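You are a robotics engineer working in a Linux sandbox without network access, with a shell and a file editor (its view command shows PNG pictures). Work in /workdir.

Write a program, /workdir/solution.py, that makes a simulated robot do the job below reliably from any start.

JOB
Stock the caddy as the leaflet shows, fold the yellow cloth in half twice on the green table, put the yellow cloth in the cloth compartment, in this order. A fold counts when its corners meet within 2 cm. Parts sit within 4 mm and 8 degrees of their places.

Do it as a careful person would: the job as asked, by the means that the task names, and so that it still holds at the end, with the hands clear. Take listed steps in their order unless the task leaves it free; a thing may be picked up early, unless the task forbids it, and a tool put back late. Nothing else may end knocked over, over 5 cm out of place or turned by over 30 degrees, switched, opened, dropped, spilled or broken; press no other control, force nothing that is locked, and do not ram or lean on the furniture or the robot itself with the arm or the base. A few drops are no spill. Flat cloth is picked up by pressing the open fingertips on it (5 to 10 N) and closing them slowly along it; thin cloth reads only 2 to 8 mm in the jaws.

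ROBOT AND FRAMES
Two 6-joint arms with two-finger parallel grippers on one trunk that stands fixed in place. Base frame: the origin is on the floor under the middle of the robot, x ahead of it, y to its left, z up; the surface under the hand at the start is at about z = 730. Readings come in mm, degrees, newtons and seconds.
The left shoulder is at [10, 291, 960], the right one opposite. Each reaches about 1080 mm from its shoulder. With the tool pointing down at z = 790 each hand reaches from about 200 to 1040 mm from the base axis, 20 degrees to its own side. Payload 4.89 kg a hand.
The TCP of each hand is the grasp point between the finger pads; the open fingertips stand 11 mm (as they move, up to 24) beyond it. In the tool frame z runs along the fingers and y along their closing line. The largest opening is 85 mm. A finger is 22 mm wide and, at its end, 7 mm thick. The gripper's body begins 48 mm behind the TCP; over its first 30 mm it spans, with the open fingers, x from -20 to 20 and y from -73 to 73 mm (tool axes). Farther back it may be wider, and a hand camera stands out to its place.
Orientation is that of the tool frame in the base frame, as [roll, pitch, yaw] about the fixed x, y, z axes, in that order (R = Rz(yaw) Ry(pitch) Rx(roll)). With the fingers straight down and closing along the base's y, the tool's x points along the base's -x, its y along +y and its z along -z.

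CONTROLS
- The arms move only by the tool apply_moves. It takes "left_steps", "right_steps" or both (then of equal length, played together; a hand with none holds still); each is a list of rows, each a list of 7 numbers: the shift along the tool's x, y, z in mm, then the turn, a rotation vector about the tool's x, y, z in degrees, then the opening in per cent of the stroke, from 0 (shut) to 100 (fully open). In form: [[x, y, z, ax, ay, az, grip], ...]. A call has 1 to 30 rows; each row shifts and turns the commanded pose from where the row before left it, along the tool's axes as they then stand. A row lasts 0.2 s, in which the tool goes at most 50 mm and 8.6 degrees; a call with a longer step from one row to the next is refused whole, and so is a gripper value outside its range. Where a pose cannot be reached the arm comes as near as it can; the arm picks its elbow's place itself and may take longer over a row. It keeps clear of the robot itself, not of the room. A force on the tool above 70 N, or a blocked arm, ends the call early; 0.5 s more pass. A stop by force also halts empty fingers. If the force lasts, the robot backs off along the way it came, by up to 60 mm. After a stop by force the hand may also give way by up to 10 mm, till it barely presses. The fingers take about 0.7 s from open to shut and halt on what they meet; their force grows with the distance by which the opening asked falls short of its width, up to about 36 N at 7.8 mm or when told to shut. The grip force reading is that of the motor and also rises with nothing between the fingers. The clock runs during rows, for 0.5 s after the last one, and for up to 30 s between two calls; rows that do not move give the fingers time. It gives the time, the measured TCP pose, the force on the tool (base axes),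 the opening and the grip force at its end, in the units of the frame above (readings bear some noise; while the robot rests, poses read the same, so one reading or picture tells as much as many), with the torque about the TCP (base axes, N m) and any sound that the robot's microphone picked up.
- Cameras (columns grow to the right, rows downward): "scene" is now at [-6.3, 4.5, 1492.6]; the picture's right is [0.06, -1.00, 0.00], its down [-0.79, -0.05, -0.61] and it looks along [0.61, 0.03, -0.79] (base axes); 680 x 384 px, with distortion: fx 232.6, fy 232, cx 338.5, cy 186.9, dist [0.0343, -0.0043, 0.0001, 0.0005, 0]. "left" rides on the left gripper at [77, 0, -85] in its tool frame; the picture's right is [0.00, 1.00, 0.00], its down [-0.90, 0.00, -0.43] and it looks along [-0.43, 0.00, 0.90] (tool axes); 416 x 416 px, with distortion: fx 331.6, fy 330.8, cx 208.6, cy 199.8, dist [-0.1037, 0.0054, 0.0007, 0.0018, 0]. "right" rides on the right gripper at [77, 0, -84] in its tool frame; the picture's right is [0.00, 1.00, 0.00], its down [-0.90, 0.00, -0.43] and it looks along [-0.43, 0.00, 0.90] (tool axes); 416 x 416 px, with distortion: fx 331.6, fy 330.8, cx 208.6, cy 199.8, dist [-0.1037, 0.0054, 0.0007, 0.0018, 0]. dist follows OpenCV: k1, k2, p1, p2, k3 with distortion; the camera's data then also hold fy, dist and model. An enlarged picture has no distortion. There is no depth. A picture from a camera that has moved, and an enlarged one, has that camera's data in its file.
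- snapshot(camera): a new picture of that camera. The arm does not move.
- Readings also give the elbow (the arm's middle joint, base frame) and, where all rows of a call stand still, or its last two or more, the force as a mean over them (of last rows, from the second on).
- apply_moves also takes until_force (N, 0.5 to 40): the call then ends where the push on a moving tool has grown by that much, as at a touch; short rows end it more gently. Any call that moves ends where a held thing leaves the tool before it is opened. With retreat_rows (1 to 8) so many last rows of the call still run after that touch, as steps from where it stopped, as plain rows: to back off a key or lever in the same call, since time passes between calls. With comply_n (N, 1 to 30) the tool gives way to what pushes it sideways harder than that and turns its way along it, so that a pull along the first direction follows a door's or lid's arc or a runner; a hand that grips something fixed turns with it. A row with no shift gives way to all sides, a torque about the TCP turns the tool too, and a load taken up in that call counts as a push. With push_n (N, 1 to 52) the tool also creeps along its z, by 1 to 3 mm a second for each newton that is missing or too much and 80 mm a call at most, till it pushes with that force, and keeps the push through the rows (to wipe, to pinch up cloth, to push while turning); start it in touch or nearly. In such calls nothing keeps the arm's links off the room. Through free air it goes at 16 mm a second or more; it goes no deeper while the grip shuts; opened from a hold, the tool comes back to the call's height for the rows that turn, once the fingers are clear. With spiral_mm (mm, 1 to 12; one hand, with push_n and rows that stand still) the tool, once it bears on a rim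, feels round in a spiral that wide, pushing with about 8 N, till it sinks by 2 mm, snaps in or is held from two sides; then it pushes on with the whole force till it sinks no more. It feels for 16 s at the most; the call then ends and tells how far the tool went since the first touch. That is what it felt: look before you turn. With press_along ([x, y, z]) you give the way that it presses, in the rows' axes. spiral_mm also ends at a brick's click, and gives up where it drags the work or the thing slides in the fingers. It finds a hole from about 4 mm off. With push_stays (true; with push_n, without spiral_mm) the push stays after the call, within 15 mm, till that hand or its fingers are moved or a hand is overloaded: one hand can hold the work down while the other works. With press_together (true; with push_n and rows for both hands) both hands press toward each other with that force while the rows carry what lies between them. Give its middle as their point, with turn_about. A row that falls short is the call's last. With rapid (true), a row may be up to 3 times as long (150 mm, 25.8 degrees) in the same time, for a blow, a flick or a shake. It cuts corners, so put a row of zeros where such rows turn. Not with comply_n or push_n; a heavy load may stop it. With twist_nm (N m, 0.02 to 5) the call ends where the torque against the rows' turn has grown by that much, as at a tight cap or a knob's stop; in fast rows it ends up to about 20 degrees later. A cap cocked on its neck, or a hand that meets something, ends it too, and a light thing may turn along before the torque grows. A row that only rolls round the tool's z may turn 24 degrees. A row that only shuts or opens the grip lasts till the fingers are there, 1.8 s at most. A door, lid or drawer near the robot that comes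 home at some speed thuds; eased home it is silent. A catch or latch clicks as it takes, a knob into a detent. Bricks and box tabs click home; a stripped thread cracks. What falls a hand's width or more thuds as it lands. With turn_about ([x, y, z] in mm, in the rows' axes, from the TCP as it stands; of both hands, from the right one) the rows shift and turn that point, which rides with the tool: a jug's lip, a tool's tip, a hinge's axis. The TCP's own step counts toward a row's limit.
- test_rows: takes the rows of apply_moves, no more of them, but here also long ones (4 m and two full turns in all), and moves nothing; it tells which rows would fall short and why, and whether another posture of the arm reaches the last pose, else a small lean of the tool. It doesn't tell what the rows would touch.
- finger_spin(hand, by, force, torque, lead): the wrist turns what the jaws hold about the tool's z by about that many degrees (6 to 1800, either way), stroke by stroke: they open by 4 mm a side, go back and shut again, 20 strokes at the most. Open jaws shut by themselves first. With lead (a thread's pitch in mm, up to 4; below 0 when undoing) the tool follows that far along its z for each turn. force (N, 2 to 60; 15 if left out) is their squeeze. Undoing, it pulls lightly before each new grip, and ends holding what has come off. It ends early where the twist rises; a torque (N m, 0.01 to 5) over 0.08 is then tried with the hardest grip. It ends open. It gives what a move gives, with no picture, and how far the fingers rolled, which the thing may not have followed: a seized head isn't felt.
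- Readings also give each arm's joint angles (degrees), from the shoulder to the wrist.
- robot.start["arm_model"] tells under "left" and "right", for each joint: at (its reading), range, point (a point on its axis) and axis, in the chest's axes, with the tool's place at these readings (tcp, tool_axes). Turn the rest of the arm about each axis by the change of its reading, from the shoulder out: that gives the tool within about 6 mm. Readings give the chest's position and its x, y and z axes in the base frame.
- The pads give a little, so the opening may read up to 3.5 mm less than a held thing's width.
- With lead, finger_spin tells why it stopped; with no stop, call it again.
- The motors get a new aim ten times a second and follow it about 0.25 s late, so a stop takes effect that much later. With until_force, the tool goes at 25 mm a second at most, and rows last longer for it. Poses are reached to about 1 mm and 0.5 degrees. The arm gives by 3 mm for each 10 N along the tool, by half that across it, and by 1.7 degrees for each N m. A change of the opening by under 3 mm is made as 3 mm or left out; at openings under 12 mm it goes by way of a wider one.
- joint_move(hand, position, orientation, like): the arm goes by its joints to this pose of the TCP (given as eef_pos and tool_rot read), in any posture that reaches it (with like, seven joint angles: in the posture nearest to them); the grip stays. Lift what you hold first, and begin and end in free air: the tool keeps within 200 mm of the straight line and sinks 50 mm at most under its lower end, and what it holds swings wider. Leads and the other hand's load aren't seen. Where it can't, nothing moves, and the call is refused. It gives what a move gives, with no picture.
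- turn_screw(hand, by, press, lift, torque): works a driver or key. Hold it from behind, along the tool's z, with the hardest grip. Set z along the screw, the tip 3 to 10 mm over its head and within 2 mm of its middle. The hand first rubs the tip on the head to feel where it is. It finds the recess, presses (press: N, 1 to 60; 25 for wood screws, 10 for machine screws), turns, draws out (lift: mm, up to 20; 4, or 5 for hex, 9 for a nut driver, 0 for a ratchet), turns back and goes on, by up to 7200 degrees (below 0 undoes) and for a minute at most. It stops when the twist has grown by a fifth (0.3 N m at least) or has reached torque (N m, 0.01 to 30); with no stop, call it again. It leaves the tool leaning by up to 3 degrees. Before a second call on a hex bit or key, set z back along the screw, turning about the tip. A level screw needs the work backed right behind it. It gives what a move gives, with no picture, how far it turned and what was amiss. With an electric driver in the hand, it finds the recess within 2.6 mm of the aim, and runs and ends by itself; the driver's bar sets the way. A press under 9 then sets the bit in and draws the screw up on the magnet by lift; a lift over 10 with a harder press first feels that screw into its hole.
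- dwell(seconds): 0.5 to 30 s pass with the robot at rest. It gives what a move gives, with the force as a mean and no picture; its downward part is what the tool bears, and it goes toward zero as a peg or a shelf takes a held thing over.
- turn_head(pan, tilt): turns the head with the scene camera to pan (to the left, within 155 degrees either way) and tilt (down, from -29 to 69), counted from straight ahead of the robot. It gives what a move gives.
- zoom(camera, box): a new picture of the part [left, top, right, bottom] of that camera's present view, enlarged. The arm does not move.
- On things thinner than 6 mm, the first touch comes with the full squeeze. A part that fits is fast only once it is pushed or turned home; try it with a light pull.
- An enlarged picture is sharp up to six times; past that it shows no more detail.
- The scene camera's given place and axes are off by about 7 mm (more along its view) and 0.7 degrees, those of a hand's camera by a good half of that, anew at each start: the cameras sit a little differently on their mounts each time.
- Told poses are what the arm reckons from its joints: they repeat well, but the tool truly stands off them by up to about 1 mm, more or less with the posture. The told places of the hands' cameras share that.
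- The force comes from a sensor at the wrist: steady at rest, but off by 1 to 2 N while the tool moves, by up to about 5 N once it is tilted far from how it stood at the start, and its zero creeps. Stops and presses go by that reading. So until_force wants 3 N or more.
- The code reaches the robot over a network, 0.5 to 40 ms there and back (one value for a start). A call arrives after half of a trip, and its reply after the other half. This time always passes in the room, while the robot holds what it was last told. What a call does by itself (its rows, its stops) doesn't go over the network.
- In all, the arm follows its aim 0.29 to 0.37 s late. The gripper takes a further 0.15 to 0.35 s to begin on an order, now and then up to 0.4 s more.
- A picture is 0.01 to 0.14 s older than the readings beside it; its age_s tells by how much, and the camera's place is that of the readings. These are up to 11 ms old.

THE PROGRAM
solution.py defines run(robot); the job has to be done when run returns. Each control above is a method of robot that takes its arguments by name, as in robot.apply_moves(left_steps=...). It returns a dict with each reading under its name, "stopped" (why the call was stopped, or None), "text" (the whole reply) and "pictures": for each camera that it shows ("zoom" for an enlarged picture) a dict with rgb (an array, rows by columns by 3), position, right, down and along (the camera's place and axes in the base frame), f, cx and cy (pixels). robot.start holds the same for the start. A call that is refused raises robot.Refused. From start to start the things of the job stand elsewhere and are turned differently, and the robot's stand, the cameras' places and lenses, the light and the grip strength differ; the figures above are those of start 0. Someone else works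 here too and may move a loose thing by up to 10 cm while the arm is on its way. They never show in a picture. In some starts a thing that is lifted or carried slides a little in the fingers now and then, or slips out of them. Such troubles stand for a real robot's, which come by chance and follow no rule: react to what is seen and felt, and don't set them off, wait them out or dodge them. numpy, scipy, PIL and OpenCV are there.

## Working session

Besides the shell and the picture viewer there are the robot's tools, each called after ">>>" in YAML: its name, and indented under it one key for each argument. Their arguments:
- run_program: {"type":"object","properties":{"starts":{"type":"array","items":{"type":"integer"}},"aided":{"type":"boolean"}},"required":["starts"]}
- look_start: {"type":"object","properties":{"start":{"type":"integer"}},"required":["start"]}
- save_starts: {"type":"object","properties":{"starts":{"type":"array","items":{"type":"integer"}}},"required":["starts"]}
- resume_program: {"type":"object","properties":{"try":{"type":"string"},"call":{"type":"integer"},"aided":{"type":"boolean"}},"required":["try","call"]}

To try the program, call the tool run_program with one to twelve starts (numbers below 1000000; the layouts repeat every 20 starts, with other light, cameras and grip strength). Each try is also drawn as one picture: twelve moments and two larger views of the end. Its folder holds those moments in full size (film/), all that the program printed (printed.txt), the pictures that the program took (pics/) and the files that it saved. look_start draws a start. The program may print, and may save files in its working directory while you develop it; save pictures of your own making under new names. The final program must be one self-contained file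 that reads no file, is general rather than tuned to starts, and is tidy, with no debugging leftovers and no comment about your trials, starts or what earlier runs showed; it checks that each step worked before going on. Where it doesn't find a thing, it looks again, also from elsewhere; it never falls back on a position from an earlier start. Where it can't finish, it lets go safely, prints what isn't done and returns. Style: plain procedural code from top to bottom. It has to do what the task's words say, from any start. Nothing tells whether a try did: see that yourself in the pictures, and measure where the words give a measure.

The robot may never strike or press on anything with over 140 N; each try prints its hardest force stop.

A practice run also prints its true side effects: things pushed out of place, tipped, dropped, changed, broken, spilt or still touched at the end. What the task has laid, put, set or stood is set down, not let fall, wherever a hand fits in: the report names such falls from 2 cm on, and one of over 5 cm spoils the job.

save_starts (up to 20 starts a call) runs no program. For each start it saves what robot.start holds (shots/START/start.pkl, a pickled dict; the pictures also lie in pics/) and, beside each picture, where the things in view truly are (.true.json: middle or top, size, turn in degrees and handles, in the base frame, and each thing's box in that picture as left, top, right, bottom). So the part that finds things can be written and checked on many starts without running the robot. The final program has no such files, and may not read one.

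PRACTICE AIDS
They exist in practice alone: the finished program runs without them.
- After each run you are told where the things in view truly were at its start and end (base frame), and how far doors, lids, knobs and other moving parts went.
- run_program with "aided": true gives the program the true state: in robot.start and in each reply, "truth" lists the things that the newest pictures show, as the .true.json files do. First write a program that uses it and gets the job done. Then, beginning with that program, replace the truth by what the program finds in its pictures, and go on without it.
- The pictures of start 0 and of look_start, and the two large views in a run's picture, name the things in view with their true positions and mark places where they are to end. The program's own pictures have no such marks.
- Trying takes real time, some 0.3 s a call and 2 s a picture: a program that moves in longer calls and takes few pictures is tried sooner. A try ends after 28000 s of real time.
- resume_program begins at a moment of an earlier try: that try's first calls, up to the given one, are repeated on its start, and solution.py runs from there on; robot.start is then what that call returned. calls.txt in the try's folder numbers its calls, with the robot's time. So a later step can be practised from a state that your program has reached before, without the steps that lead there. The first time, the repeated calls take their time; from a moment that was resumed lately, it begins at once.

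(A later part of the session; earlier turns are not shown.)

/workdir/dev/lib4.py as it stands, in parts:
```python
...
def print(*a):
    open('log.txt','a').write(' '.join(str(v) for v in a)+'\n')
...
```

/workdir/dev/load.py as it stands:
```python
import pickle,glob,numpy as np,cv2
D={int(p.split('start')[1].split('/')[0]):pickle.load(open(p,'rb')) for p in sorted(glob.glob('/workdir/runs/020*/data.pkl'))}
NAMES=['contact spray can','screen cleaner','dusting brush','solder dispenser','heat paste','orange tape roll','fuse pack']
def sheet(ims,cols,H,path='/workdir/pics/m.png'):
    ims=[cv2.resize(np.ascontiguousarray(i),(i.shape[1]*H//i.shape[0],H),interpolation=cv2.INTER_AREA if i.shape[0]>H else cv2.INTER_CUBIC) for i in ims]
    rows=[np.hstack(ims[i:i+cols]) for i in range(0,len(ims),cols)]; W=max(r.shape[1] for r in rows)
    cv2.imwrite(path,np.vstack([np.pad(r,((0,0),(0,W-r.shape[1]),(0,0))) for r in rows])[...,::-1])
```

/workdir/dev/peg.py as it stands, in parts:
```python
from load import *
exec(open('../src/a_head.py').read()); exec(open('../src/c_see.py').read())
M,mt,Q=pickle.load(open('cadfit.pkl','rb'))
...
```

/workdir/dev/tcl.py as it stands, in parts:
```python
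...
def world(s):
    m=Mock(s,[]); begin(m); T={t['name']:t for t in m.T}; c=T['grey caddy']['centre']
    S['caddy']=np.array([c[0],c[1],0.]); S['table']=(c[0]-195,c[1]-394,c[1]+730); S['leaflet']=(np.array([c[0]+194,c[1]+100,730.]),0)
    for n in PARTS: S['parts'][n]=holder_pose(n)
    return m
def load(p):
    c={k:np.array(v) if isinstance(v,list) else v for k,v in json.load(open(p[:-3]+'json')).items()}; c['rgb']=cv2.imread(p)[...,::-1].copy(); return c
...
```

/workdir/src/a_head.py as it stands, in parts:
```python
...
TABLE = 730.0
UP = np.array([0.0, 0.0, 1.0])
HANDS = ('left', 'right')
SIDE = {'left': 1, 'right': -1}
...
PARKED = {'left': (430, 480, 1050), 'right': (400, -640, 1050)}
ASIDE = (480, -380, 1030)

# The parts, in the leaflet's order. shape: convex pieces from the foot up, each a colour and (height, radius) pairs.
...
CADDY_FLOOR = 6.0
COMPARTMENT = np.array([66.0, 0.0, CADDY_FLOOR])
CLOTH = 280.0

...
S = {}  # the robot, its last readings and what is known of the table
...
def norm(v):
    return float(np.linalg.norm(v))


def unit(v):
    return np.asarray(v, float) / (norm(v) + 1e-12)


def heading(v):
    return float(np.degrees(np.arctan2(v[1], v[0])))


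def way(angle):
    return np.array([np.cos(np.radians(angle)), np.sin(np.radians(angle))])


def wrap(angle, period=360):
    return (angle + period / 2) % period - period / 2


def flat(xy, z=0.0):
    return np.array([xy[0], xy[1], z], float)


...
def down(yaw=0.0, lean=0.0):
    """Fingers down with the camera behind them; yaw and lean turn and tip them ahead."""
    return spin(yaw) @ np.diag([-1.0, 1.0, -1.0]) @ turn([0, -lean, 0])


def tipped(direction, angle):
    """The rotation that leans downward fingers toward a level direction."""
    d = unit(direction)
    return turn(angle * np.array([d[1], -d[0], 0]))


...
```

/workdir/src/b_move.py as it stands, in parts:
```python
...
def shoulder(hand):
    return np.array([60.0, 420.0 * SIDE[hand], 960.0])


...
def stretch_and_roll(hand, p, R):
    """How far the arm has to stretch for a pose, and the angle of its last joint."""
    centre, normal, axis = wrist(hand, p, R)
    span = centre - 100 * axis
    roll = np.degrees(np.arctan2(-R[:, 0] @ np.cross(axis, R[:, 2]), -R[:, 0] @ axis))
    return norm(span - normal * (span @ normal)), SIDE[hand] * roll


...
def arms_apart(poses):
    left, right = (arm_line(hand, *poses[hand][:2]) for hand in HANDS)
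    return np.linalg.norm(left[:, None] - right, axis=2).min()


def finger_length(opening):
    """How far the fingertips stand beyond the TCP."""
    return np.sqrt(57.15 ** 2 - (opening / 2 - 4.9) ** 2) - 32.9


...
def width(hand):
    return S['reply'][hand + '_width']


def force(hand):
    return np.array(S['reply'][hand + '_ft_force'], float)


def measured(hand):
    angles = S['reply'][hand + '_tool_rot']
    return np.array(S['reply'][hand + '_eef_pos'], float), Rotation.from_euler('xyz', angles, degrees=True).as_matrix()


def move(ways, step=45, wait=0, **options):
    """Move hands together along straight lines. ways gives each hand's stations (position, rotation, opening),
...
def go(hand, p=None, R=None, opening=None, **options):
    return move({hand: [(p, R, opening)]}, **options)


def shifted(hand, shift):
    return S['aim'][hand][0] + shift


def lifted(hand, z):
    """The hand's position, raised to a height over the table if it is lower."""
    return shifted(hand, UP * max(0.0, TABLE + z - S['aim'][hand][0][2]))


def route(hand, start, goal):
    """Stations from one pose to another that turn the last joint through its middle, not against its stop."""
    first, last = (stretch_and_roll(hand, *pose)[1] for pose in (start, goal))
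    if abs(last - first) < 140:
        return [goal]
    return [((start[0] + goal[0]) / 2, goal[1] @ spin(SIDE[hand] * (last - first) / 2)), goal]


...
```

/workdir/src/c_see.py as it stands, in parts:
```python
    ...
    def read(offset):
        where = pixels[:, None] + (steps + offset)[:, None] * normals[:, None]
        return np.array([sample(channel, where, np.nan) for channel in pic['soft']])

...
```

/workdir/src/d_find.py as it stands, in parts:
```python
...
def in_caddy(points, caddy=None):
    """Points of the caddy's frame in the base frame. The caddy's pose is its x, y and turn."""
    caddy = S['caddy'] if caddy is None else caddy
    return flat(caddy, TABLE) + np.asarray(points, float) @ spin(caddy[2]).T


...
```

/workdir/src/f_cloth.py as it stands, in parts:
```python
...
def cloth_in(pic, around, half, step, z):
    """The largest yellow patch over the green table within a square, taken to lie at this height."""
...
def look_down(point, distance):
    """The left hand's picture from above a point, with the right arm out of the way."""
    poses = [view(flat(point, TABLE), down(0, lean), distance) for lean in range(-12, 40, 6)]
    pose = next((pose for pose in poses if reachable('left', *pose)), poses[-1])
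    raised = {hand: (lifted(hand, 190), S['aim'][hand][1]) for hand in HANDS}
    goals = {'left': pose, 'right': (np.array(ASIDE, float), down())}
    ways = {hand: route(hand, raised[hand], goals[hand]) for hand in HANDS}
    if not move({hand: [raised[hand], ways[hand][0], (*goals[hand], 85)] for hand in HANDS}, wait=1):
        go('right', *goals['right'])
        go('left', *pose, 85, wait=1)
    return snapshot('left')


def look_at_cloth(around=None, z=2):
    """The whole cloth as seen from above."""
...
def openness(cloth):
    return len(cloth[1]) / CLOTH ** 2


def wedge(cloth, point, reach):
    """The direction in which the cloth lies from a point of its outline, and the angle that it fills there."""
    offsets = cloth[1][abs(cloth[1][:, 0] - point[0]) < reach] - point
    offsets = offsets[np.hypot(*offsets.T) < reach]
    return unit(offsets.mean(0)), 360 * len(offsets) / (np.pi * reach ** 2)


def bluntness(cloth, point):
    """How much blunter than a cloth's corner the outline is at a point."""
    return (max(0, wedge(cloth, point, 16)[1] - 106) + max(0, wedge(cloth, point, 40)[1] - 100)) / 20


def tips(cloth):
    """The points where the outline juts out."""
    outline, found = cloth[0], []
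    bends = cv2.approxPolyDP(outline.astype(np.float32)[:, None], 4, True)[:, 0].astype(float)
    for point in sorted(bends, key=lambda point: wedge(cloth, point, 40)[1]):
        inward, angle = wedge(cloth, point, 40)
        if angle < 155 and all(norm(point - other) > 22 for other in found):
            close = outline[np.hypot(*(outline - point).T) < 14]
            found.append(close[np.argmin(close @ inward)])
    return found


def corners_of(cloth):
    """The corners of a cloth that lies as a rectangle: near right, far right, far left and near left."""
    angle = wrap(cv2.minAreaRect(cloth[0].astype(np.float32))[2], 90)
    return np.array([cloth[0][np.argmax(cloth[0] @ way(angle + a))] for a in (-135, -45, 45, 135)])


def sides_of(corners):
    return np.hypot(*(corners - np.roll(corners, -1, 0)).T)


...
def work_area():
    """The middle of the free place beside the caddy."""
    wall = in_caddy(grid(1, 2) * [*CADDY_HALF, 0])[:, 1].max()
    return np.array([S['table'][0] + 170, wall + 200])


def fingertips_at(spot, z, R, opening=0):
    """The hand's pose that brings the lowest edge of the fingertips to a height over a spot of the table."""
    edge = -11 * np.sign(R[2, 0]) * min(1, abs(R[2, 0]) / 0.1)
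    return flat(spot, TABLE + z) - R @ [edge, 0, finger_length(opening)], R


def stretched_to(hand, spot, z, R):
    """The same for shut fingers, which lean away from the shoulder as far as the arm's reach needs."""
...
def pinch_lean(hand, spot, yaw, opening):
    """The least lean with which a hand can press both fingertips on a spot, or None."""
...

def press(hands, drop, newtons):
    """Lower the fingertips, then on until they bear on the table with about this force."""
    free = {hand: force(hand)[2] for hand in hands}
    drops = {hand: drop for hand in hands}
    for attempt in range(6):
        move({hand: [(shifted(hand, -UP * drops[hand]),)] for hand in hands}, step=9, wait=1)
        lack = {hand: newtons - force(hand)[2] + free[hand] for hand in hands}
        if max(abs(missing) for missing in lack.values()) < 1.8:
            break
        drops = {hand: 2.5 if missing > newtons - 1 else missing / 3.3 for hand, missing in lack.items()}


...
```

View /workdir/runs/024_start11/film.png

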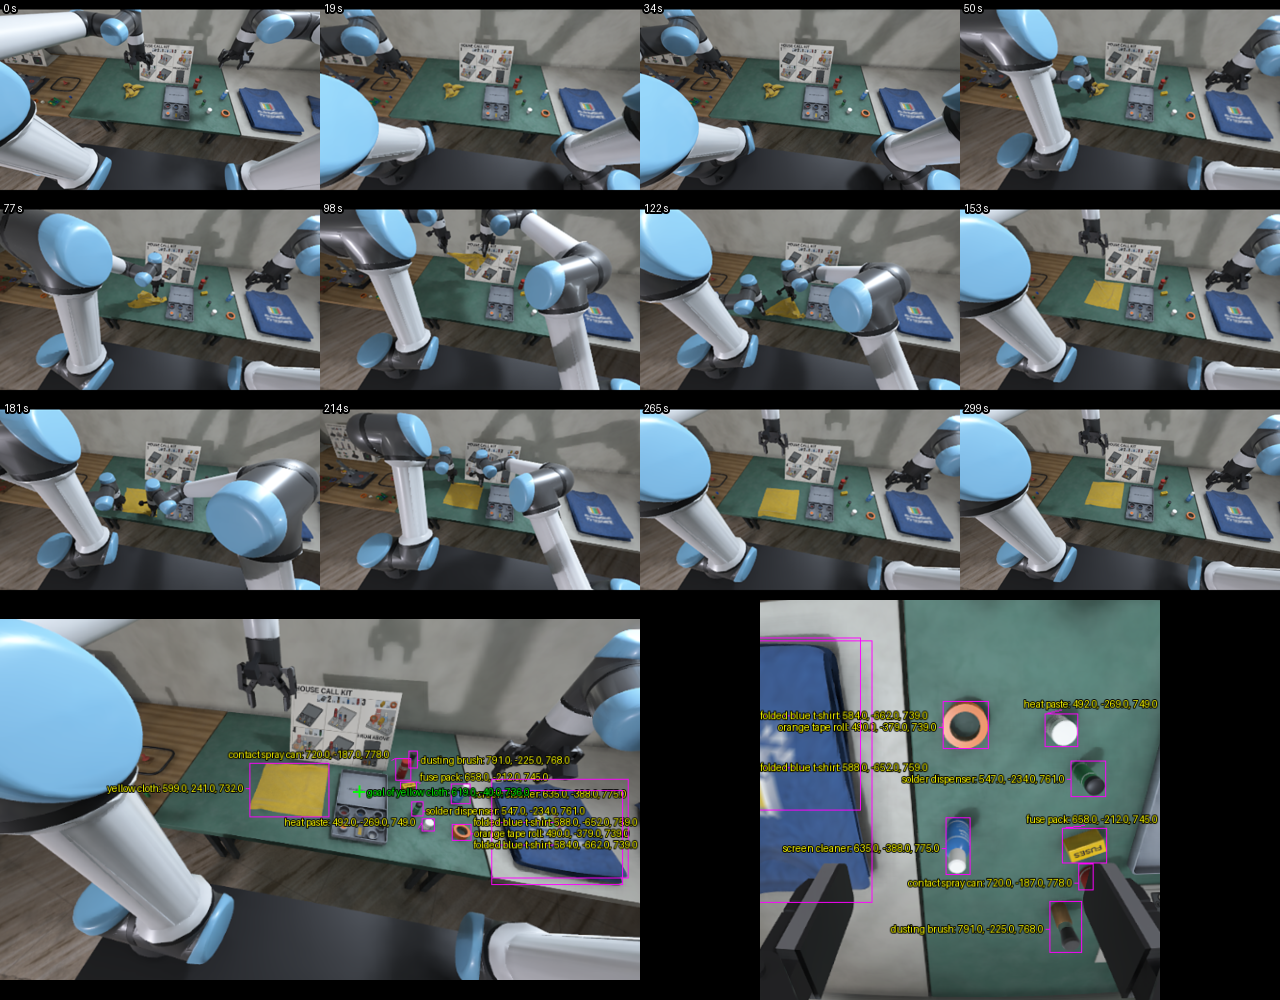

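```bash
cd /workdir; for s in 0 1 3 4 11 13; do echo $s $(stat -c %y runs/024_start$s/top*.png runs/024_start$s/film.png | cut -c12-19); done; for s in 0 2 5 17 6 13; do echo $s $(stat -c %y runs/023_start$s/log.txt runs/023_start$s/film.png | cut -c12-19); done
```

```text
0 12:28:44 12:30:36 12:33:24 12:35:54 12:39:29 12:41:42 12:45:12 12:47:11 00:00:00
1 12:28:45 12:31:11 12:34:09 12:35:53 12:37:43 12:39:56 12:41:59 12:43:49 00:00:00
3 12:28:40 12:30:57 12:34:03 12:36:05 12:40:30 12:42:40 12:45:38 12:47:25 00:00:00
4 12:28:42 12:30:29 12:33:45 12:35:59 12:38:51 12:44:11 12:46:29 12:48:43 00:00:00
11 12:28:33 12:31:01 12:33:49 12:36:01 12:38:29 12:40:29 12:42:49 12:44:43 00:00:00
13 12:28:43 12:30:38 12:33:27 12:35:56 12:37:54 12:41:04 12:43:42 12:45:42 00:00:00
0 12:12:07 00:00:00
2 12:13:33 00:00:00
5 12:12:14 00:00:00
17 12:12:59 00:00:00
6 12:12:08 00:00:00
13 12:12:03 00:00:00
```

```bash
cd /workdir; python3 - <<'E'
s=open('src/f_cloth.py').read()
head=s[:s.index("def press(hands")]
head=head.replace("goals = {'left': pose, 'right': (np.array(ASIDE, float), down())}","goals = {'left': pose, 'right': (np.array([min(point[0], 600), point[1] - 330, TABLE + 260]), down())}")
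body='''def press(spots, newtons):
    """Set each hand's fingertips on its spot of the table with about this force."""
    free = {hand: force(hand)[2] for hand in spots}
    depths = {hand: newtons / 3.3 - 1.3 for hand in spots}
    for hand in spots:
        S['aim'][hand] = (measured(hand)[0], S['aim'][hand][1])
    for attempt in range(5):
        move({hand: [fingertips_at(spot, -depths[hand], S['aim'][hand][1], width(hand))] for hand, spot in spots.items()},
             step=10, wait=1)
        lack = {hand: newtons - force(hand)[2] + free[hand] for hand in spots}
        if max(abs(missing) for missing in lack.values()) < 2:
            break
        depths = {hand: depths[hand] + lack[hand] / 3.3 for hand in spots}


def slide_fingers(shifts, first, last, rise, pace=6):
    """Open or shut the fingers along the table while each hand moves by its shift, then raise the hands."""
    openings = [*np.linspace(max(first, 12), max(last, 12), int(abs(last - first) / pace) + 1)[1:], last, last, last]
    ways = {}
    for hand, shift in shifts.items():
        p, R = S['aim'][hand]
        ways[hand] = [(p + flat(shift) * (opening - first) / (last - first) -
                       0.85 * (finger_length(opening) - finger_length(first)) * R[:, 2], R, opening) for opening in openings]
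        ways[hand].append((ways[hand][-1][0] + UP * rise,))
    move(ways)


def hover(grips, opening):
    """Bring the fingertips just over their spots. grips gives each hand's spot, its rotation and a shift."""
    ways = {}
    for hand, (spot, R, _) in grips.items():
        above = stretched_to(hand, spot, 140, R)
        ways[hand] = [route(hand, S['aim'][hand], above)[0], (*above, opening)]
        ways[hand] += [fingertips_at(spot, z, R, opening) for z in (60, 20)]
    return move(ways, wait=1)


def pinch(grips, opening, newtons=6, pace=6):
    """Pinch up the cloth, shifting the hands while the fingers shut. Tells whether every hand holds cloth."""
    if not hover(grips, opening):
        return False
    press({hand: grip[0] for hand, grip in grips.items()}, newtons)
    slide_fingers({hand: grip[2] for hand, grip in grips.items()}, opening, 0, 8, pace)
    return all(width(hand) > 0.9 for hand in grips)


def let_go(hands):
    move({hand: [(None, None, 42), (None,), (None,), (None,), (lifted(hand, 90),)] for hand in hands})


def holding_at(yaws, span, centre, z, angle=90, tilt=np.eye(3)):
    """The poses of one or two hands that hold a line of the cloth: its span, its middle, height and heading."""
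    return {hand: stretched_to(hand, centre + SIDE[hand] * span / 2 * way(angle), z, tilt @ down(yaw + angle))
            for hand, yaw in yaws.items()}


def carry_cloth(stations, **options):
    """Take the hands through the stations. Tells whether they got there and still hold the cloth."""
    hands = list(stations[0])
    done = move({hand: [station[hand] for station in stations] for hand in hands}, **options)
    return done and all(width(hand) > 0.9 for hand in hands)


# ---------------------------------------------------------------- spreading the cloth

def drag_out(cloth, used):
    """Hang the cloth from a tip and lay it down along the table, which brings out its corners.
    Gives the place where that tip comes to lie."""
    centre, start, end = cloth[1].mean(0), work_area() + [30, 380], work_area() + [30, -100]

    def merit(tip):
        return norm(tip - centre) / 40 - bluntness(cloth, tip) - 3 * any(norm(tip - spot) < 45 for spot in used)

    choices = [(tip, wedge(cloth, tip, 30)[0]) for tip in sorted(tips(cloth), key=merit, reverse=True)]
    for tip, inward in choices + [(centre, way(0)), (centre, way(90))]:
        spot = tip + 22 * inward
        for flip in sorted((0, -180), key=lambda flip: abs(wrap(heading(inward) + flip) - 90 - flip)):
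            yaw, R = heading(inward) + flip, down(90 + flip)
            lean = pinch_lean('left', spot, yaw, 38)
            if lean is None:
                continue
            raised = stretched_to('left', spot, 200, down(yaw))
            hang = [raised] + route('left', raised, stretched_to('left', start, 390, R))
            drag = [stretched_to('left', spot, z, R) for spot, z in ((start - [0, 100], 345), (end + [0, 55], 30), (end, 10))]
            if pinch({'left': (spot, down(yaw, lean), (0, 0))}, 38, pace=40) and move({'left': hang}, wait=1):
                move({'left': drag}, step=35)
            let_go(['left'])
            return [end - [0, 20]]
    raise RuntimeError('the yellow cloth is out of reach')


def lay_ends(direction):
    """Where the held edge begins and ends its way, toward the far side (1) or toward the robot (-1)."""
    near, y = S['table'][0], work_area()[1]
    far = min(near + 350, shoulder('right')[0] + np.sqrt(990 ** 2 - (y - 120 - shoulder('right')[1]) ** 2))
    return [np.array([x, y]) for x in ((near + 15, far - 10) if direction > 0 else (far + 20, near + 70))]


def plan_edge(cloth, ends):
    """How both hands can pinch the edge between two tips, the left one first, and lay it down again. Two flat
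    corners are taken by a ridge along the edge, which leaves them flat; other tips are taken between the fingers."""
    along = unit(ends[0] - ends[1])
    angle = heading(along)
    if not 35 < angle < 145:
        return None
    direction = -1 if (cloth[1].mean(0) - ends[0]) @ way(angle - 90) > 0 else 1
    inward, goal = -direction * way(angle - 90), lay_ends(direction)[1]
    neat = norm(ends[0] - ends[1]) > 255 and openness(cloth) > 0.7 and all(flaw(cloth, end) < 1 for end in ends)
    cost, grips, yaws = abs(angle - 90) / 120, {}, {}
    for hand, end in zip(HANDS, ends):
        back = -SIDE[hand] * along
        if neat:
            band = cloth[1][abs((cloth[1] - end) @ inward - 45) < 3]
            spot, facings, shift = band[np.argmin(band @ back)] + 17 * back, [angle], 10 * inward
        else:
            middle_line = wedge(cloth, end, 45)[0]
            spot, facings, shift = end + 24 * middle_line, heading(middle_line) + np.array([0, 25, -25]), 10 * back
        options = []
        for yaw in (facing + flip for facing in facings for flip in (0, 180)):
            lean, final = pinch_lean(hand, spot, yaw, 44), yaw + 90 - angle
            rolls = [stretch_and_roll(hand, *stretched_to(hand, q, 100, down(a)))[1]
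                     for q, a in ((spot, yaw), (goal + [0, SIDE[hand] * 120], final))]
            if lean is not None and max(map(abs, rolls)) < 150 and np.ptp(rolls) < 150:
                options.append((abs(lean) / 25 + abs(wrap(yaw - facings[0], 180)) / 30 + 0.2 * (way(final)[1] > 0), yaw, lean))
        if not options:
            return None
        effort, yaw, lean = min(options)
        cost, grips[hand], yaws[hand] = cost + effort, (spot, down(yaw, lean), shift), yaw - angle
    if arms_apart({hand: fingertips_at(grip[0], 0, grip[1]) for hand, grip in grips.items()}) < 135:
        return None
    return cost, grips, yaws, direction, neat


def best_edge(cloth, used):
    """The plan for the two tips that are most likely neighbouring corners of the cloth, or None."""
    points = tips(cloth)
    blunt = [bluntness(cloth, point) for point in points]
    apex = np.argmin([norm(point - used[0]) for point in points]) if len(used) == 1 else None
    best = (8 if len(used) == 1 or openness(cloth) > 0.48 else 3, None)
    for i, j in ((i, j) for i, a in enumerate(points) for j, b in enumerate(points) if 180 < norm(a - b) < 335):
        length = norm(points[i] - points[j])
        across = (cloth[0] - points[i]) @ way(heading(points[j] - points[i]) + 90)
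        overhang = -(across * np.sign(across.mean())).min()
        cost = blunt[i] + blunt[j] + max(0, 262 - length) / 30 + max(0, length - 280) / 25 + max(0, overhang - 10) / 12
        if apex is None:
            cost += (0, 0.5, 3)[sum(any(norm(points[k] - spot) < 60 for spot in used) for k in (i, j))]
        elif apex in (i, j):
            cost += 2 * (length > max(290, np.hypot(*(cloth[0] - points[apex]).T).max() - 10)) - blunt[apex]
        else:
            cost += 3
        plan = cost < best[0] and plan_edge(cloth, (points[i], points[j]))
        if plan and cost + plan[0] < best[0]:
            best = (cost + plan[0], plan[1:])
    return best[1]


def stretch_edge(grips, yaws, direction, neat):
    """Hang the cloth from an edge, draw that taut and lay the cloth down. Gives the places where it was held."""
    left, right = (grips[hand][0] + grips[hand][2] for hand in HANDS)
    span, centre, angle = norm(left - right), (left + right) / 2, heading(left - right)
    start, end = lay_ends(direction)
    ahead, length = np.array([direction, 0.0]), 215 if neat else 250
    lift = [holding_at(yaws, span - 3, centre + share * (start - centre), z, angle + share * (90 - angle))
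            for share, z in ((0, 110), (0.5, 230), (1, length + 25))]
    if not (pinch(grips, 44) if neat else pinch(grips, 38, pace=40)) or not carry_cloth(lift, wait=1):
        let_go(HANDS)
        return []
    move({hand: [(shifted(hand, [0, SIDE[hand] * max(8, 160 - span / 2), 0]),)] for hand in HANDS}, step=4, until_force=3)
    left, right = (p + R[:, 2] * finger_length(0) for p, R in map(measured, HANDS))
    span = norm(left - right) - 4
    path = [(start + 28 * ahead, length - 8), (start + 85 * ahead, length - 45)]
    path += [(end - 35 * ahead, 36), (end - 20 * ahead, 32)] if neat else [(end - 30 * ahead, 22), (end, 8)]
    if carry_cloth([holding_at(yaws, span, spot, z) for spot, z in path], step=30) and neat:
        spots = {hand: end - 34 * ahead + [0, SIDE[hand] * span / 2] for hand in HANDS}
        leans = {hand: pinch_lean(hand, spots[hand] + 30 * ahead, yaws[hand] + 90, 66) or 0 for hand in HANDS}
        move({hand: [fingertips_at(spots[hand], 6, down(yaws[hand] + 90, leans[hand])), (None, None, 13)] for hand in HANDS},
             step=12, wait=1)
        press(spots, 4)
        slide_fingers({hand: 44 * ahead for hand in HANDS}, 13, 66, 80)
    else:
        let_go(HANDS)
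    return [end + [10 * direction, SIDE[hand] * 135] for hand in HANDS]


def iron(cloth, corner):
    """Wipe a corner flat: one finger stays on the cloth while the other slides out over the corner."""
    inward = unit(cloth[1].mean(0) - corner)
    depth = np.clip(240 - norm(cloth[1].mean(0) - corner), 45, 60)
    spot, options = corner + depth * inward, []
    for hand in HANDS:
        for yaw in heading(inward) + np.array([90, -90]):
            leans = [pinch_lean(hand, q, yaw, opening) for q, opening in ((spot, 0), (spot - 36 * inward, 72))]
            if None not in leans:
                options.append((max(map(abs, leans)) + 15 * (hand == 'right'), hand, yaw, max(leans, key=abs)))
    if options:
        _, hand, yaw, lean = min(options)
        if hand == 'right':
            go('left', shifted('left', [-60, 200, 0]))
        if hover({hand: (spot, down(yaw, lean), None)}, 0):
            press({hand: spot}, 6)
            slide_fingers({hand: -36 * inward}, 0, 72, 70, 8)


def flaws(cloth):
    """For each corner of a cloth that lies nearly flat: how far it is from lying right. Under 1 is flat."""
    corners = corners_of(cloth)
    short = np.maximum(0, CLOTH - 4 - sides_of(corners))
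    return np.array([flaw(cloth, corner) for corner in corners]) + (short + np.roll(short, 1)) / 30


def spread(cloth):
    """Work the cloth until it lies flat, and give it as it then lies."""
    used, strokes = [], np.zeros(4)
    for attempt in range(30):
        faults = flaws(cloth)
        if openness(cloth) > 0.93 and faults.max() < 1:
            return cloth
        worst = np.argmax(faults - strokes)
        if openness(cloth) > 0.82 and sides_of(corners_of(cloth)).min() > 222 and strokes[worst] < 2 and strokes.sum() < 5:
            iron(cloth, corners_of(cloth)[worst])
            strokes[worst] += 1
        else:
            plan = best_edge(cloth, used)
            used, strokes = stretch_edge(*plan) if plan else drag_out(cloth, used), np.zeros(4)
        cloth = look_at_cloth(work_area())
    raise RuntimeError("the yellow cloth didn't come to lie flat")


# ---------------------------------------------------------------- folding the cloth and putting it away

def lay_doubled(yaws, span, start, ahead, length, travel, floor=0):
    """Lay the cloth that hangs from the fingers down along a direction, and draw the fingers off its crease."""
    path = [(0, length - 3, 0), (0.28, length - 22, 0), (0.78, 38, 24), (1, 12, 40)]
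    stations = [holding_at(yaws, span, start + share * travel * ahead, floor + z, 90, tipped(-ahead, lean))
                for share, z, lean in path]
    if not carry_cloth(stations, step=18, wait=1):
        return let_go(yaws)
    back = flat(ahead) * (150 - length)
    move({hand: [(shifted(hand, UP * 4), None, 14), (None,), (None,), (shifted(hand, back + UP * 24),),
                 (shifted(hand, back + UP * 120),)] for hand in yaws}, step=20)


def first_fold(cloth):
    """Lift the flat cloth by its middle line and lay it down doubled, with the crease toward the robot."""
    corners = corners_of(cloth)
    ends = (corners[2] + corners[3]) / 2, (corners[0] + corners[1]) / 2
    centre, along = np.mean(ends, 0), unit(ends[0] - ends[1])
    angle, grips = heading(along), {}
    line = cloth[1][abs((cloth[1] - centre) @ way(angle + 90)) < 1.5] @ along - centre @ along
    for hand, reach in zip(HANDS, (line.max() - 16, line.min() + 16)):
        spot = centre + reach * along
        grips[hand] = (spot, down(angle - 180, pinch_lean(hand, spot, angle - 180, 44) or 0), (0, 0))
    yaws, span, near = {hand: -180 for hand in HANDS}, np.ptp(line) - 32, S['table'][0]
    start = np.array([np.clip(740, near + 215, near + 320), work_area()[1]])
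    if pinch(grips, 44) and carry_cloth([holding_at(yaws, span, centre, 150, angle), holding_at(yaws, span, start, 140)], wait=2):
        lay_doubled(yaws, span, start, way(180), 114, 159)
    else:
        let_go(HANDS)


def second_fold(strip):
    """Lift the doubled cloth midway between its corners and lay it down with the new crease to the left."""
    corners = corners_of(strip)
    angle = heading(corners[2] - corners[1])
    spot = (corners[1] + corners[2]) / 2 + 58 * way(angle + 90)
    yaws, start = {'left': -90}, np.array([S['table'][0] + 170, work_area()[1] - 80])
    if pinch({'left': (spot, down(angle - 90), (0, 0))}, 64, 8, 5) and \\
            carry_cloth([holding_at(yaws, 0, spot, 130, angle), holding_at(yaws, 0, start, 125)], step=30, wait=2):
        lay_doubled(yaws, 0, start, way(90), 98, 143)
    else:
        let_go(['left'])


def put_away(quarter):
    """Take the folded cloth by its last crease and lay it in the compartment."""
    corners = corners_of(quarter)
    angle = heading(corners[2] + corners[3] - corners[0] - corners[1])
    crease, outward = (corners[2] + corners[3]) / 2, way(angle)
    grip = (crease - 14 * outward, tipped(-outward, 5) @ down(angle - 90), -26 * outward)
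    yaws, start = {'left': -90}, in_caddy(COMPARTMENT)[:2] - [0, 88]
    lift = [holding_at(yaws, 0, crease - back * outward, z, angle) for back, z in ((55, 70), (110, 165))]
    if pinch({'left': grip}, 60, 8, 5) and carry_cloth(lift + [holding_at(yaws, 0, start, 165)], step=25, wait=2):
        lay_doubled(yaws, 0, start, way(90), 108, 130, CADDY_FLOOR)
    else:
        let_go(['left'])
'''
head=head.replace('''def tips(cloth):''','''def flaw(cloth, point):
    """How much the outline at a point differs from a flat corner's. Under 1 is as good as flat."""
    return max(abs(wedge(cloth, point, 16)[1] - 104) / 22, abs(wedge(cloth, point, 40)[1] - 95) / 14)


def tips(cloth):''')
open('src/f_cloth.py','w').write(head+body)
s=open('src/a_head.py').read()
s=s.replace("ASIDE = (480, -380, 1030)\n","").replace("CLOTH = 280.0","CLOTH = 274.0")
open('src/a_head.py','w').write(s)
E
cat > dev/t7.py <<'E'
from tcl import *
for s in (0,1,11):
    world(s)
    for p in sorted(glob.glob(f'/workdir/runs/024_start{s}/pics/*left.png'))[-5:]:
        c=cloth_in(load(p),work_area(),330,1,2)
        if openness(c)>.75:
            C=corners_of(c); print(s,round(openness(c),2),sides_of(C).round(),[(round(wedge(c,q,16)[1]),round(wedge(c,q,40)[1])) for q in C],flaws(c).round(1))
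for s in (7,):
    world(s)
    for p in sorted(glob.glob(f'/workdir/runs/01[89]_start{s}/pics/*left.png')):
        c=cloth_in(load(p),work_area(),330,1,2)
        if c:
            C=corners_of(c); print(p[-25:],round(openness(c),2),sides_of(C).round(),[(round(wedge(c,q,16)[1]),round(wedge(c,q,40)[1])) for q in C],flaws(c).round(1))
E
cd dev; python3 t7.py; grep SIDES ../runs/019_start7/log.txt
```

```text
0 0.9 [257. 261. 236. 270.] [(94, 87), (107, 115), (117, 97), (124, 104)] [1.  2.2 2.  2. ]
1 0.81 [232. 276. 235. 247.] [(108, 90), (97, 91), (102, 86), (130, 118)] [2.4 1.6 1.8 3.5]
1 0.88 [247. 262. 234. 269.] [(140, 101), (110, 112), (124, 110), (128, 110)] [2.4 2.3 2.5 2.3]
1 0.91 [261. 258. 224. 269.] [(115, 104), (109, 101), (115, 102), (132, 131)] [0.9 1.1 2.5 4.1]
1 0.84 [238. 249. 225. 267.] [(120, 105), (97, 106), (115, 100), (115, 105)] [1.9 2.5 2.7 2.3]
1 0.89 [235. 263. 249. 269.] [(113, 100), (103, 101), (101, 94), (145, 124)] [1.6 1.8 1.1 2.8]
11 0.87 [266. 260. 245. 261.] [(112, 97), (109, 102), (50, 38), (111, 104)] [0.8 0.9 5.2 1.8]
11 0.87 [262. 267. 222. 271.] [(109, 106), (108, 101), (87, 79), (98, 96)] [1.  0.8 2.8 1.9]
11 0.94 [258. 266. 259. 262.] [(107, 103), (108, 100), (107, 99), (100, 104)] [1.3 0.9 0.8 1.3]
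11 0.93 [259. 265. 264. 257.] [(114, 108), (115, 103), (105, 98), (104, 94)] [1.7 1.1 0.6 0.8]
11 0.89 [259. 264. 237. 263.] [(107, 105), (107, 100), (110, 99), (109, 95)] [1.3 0.9 1.5 1.5]
_start7/pics/079_left.png 0.9 [258. 274. 261. 260.] [(69, 65), (118, 97), (87, 82), (107, 87)] [2.9 1.  1.2 1.2]
_start7/pics/082_left.png 0.9 [258. 274. 262. 259.] [(66, 62), (116, 97), (90, 83), (111, 89)] [3.1 1.  1.1 1.1]
_start7/pics/099_left.png 0.5 [132. 273. 129. 281.] [(109, 95), (112, 98), (105, 100), (104, 96)] [4.8 5.  5.  4.8]
_start7/pics/125_left.png 0.25 [122. 129. 126. 136.] [(154, 114), (118, 119), (124, 110), (116, 108)] [11.6 11.3 10.5 10.2]
_start7/pics/141_left.png 0.14 [107.  95. 108.  80.] [(64, 75), (111, 109), (136, 112), (135, 129)] [13.6 12.3 12.7 14.2]
_start7/pics/079_left.png 0.9 [258. 274. 261. 260.] [(69, 65), (118, 97), (87, 82), (107, 87)] [2.9 1.  1.2 1.2]
_start7/pics/082_left.png 0.9 [258. 274. 262. 259.] [(66, 62), (116, 97), (90, 83), (111, 89)] [3.1 1.  1.1 1.1]
_start7/pics/095_left.png 0.9 [251. 266. 263. 271.] [(95, 82), (118, 79), (68, 67), (109, 93)] [1.6 1.9 2.4 0.5]
_start7/pics/126_left.png 1.0 [271. 272. 274. 279.] [(105, 92), (108, 97), (91, 86), (107, 95)] [0.2 0.2 0.7 0.2]
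_start7/pics/155_left.png 1.0 [269. 268. 263. 272.] [(113, 100), (115, 105), (100, 92), (109, 102)] [0.4 0.8 0.5 0.7]
SIDES [257. 274. 262. 262.] diag 378 368 z [731. 731. 736. 731.]
SIDES [248. 268. 263. 272.] diag 381 363 z [731. 731. 735. 733.]
SIDES [274. 271. 274. 278.] diag 389 387 z [731. 730. 735. 732.]
SIDES [270. 268. 263. 273.] diag 384 376 z [732. 731. 735. 732.]
```

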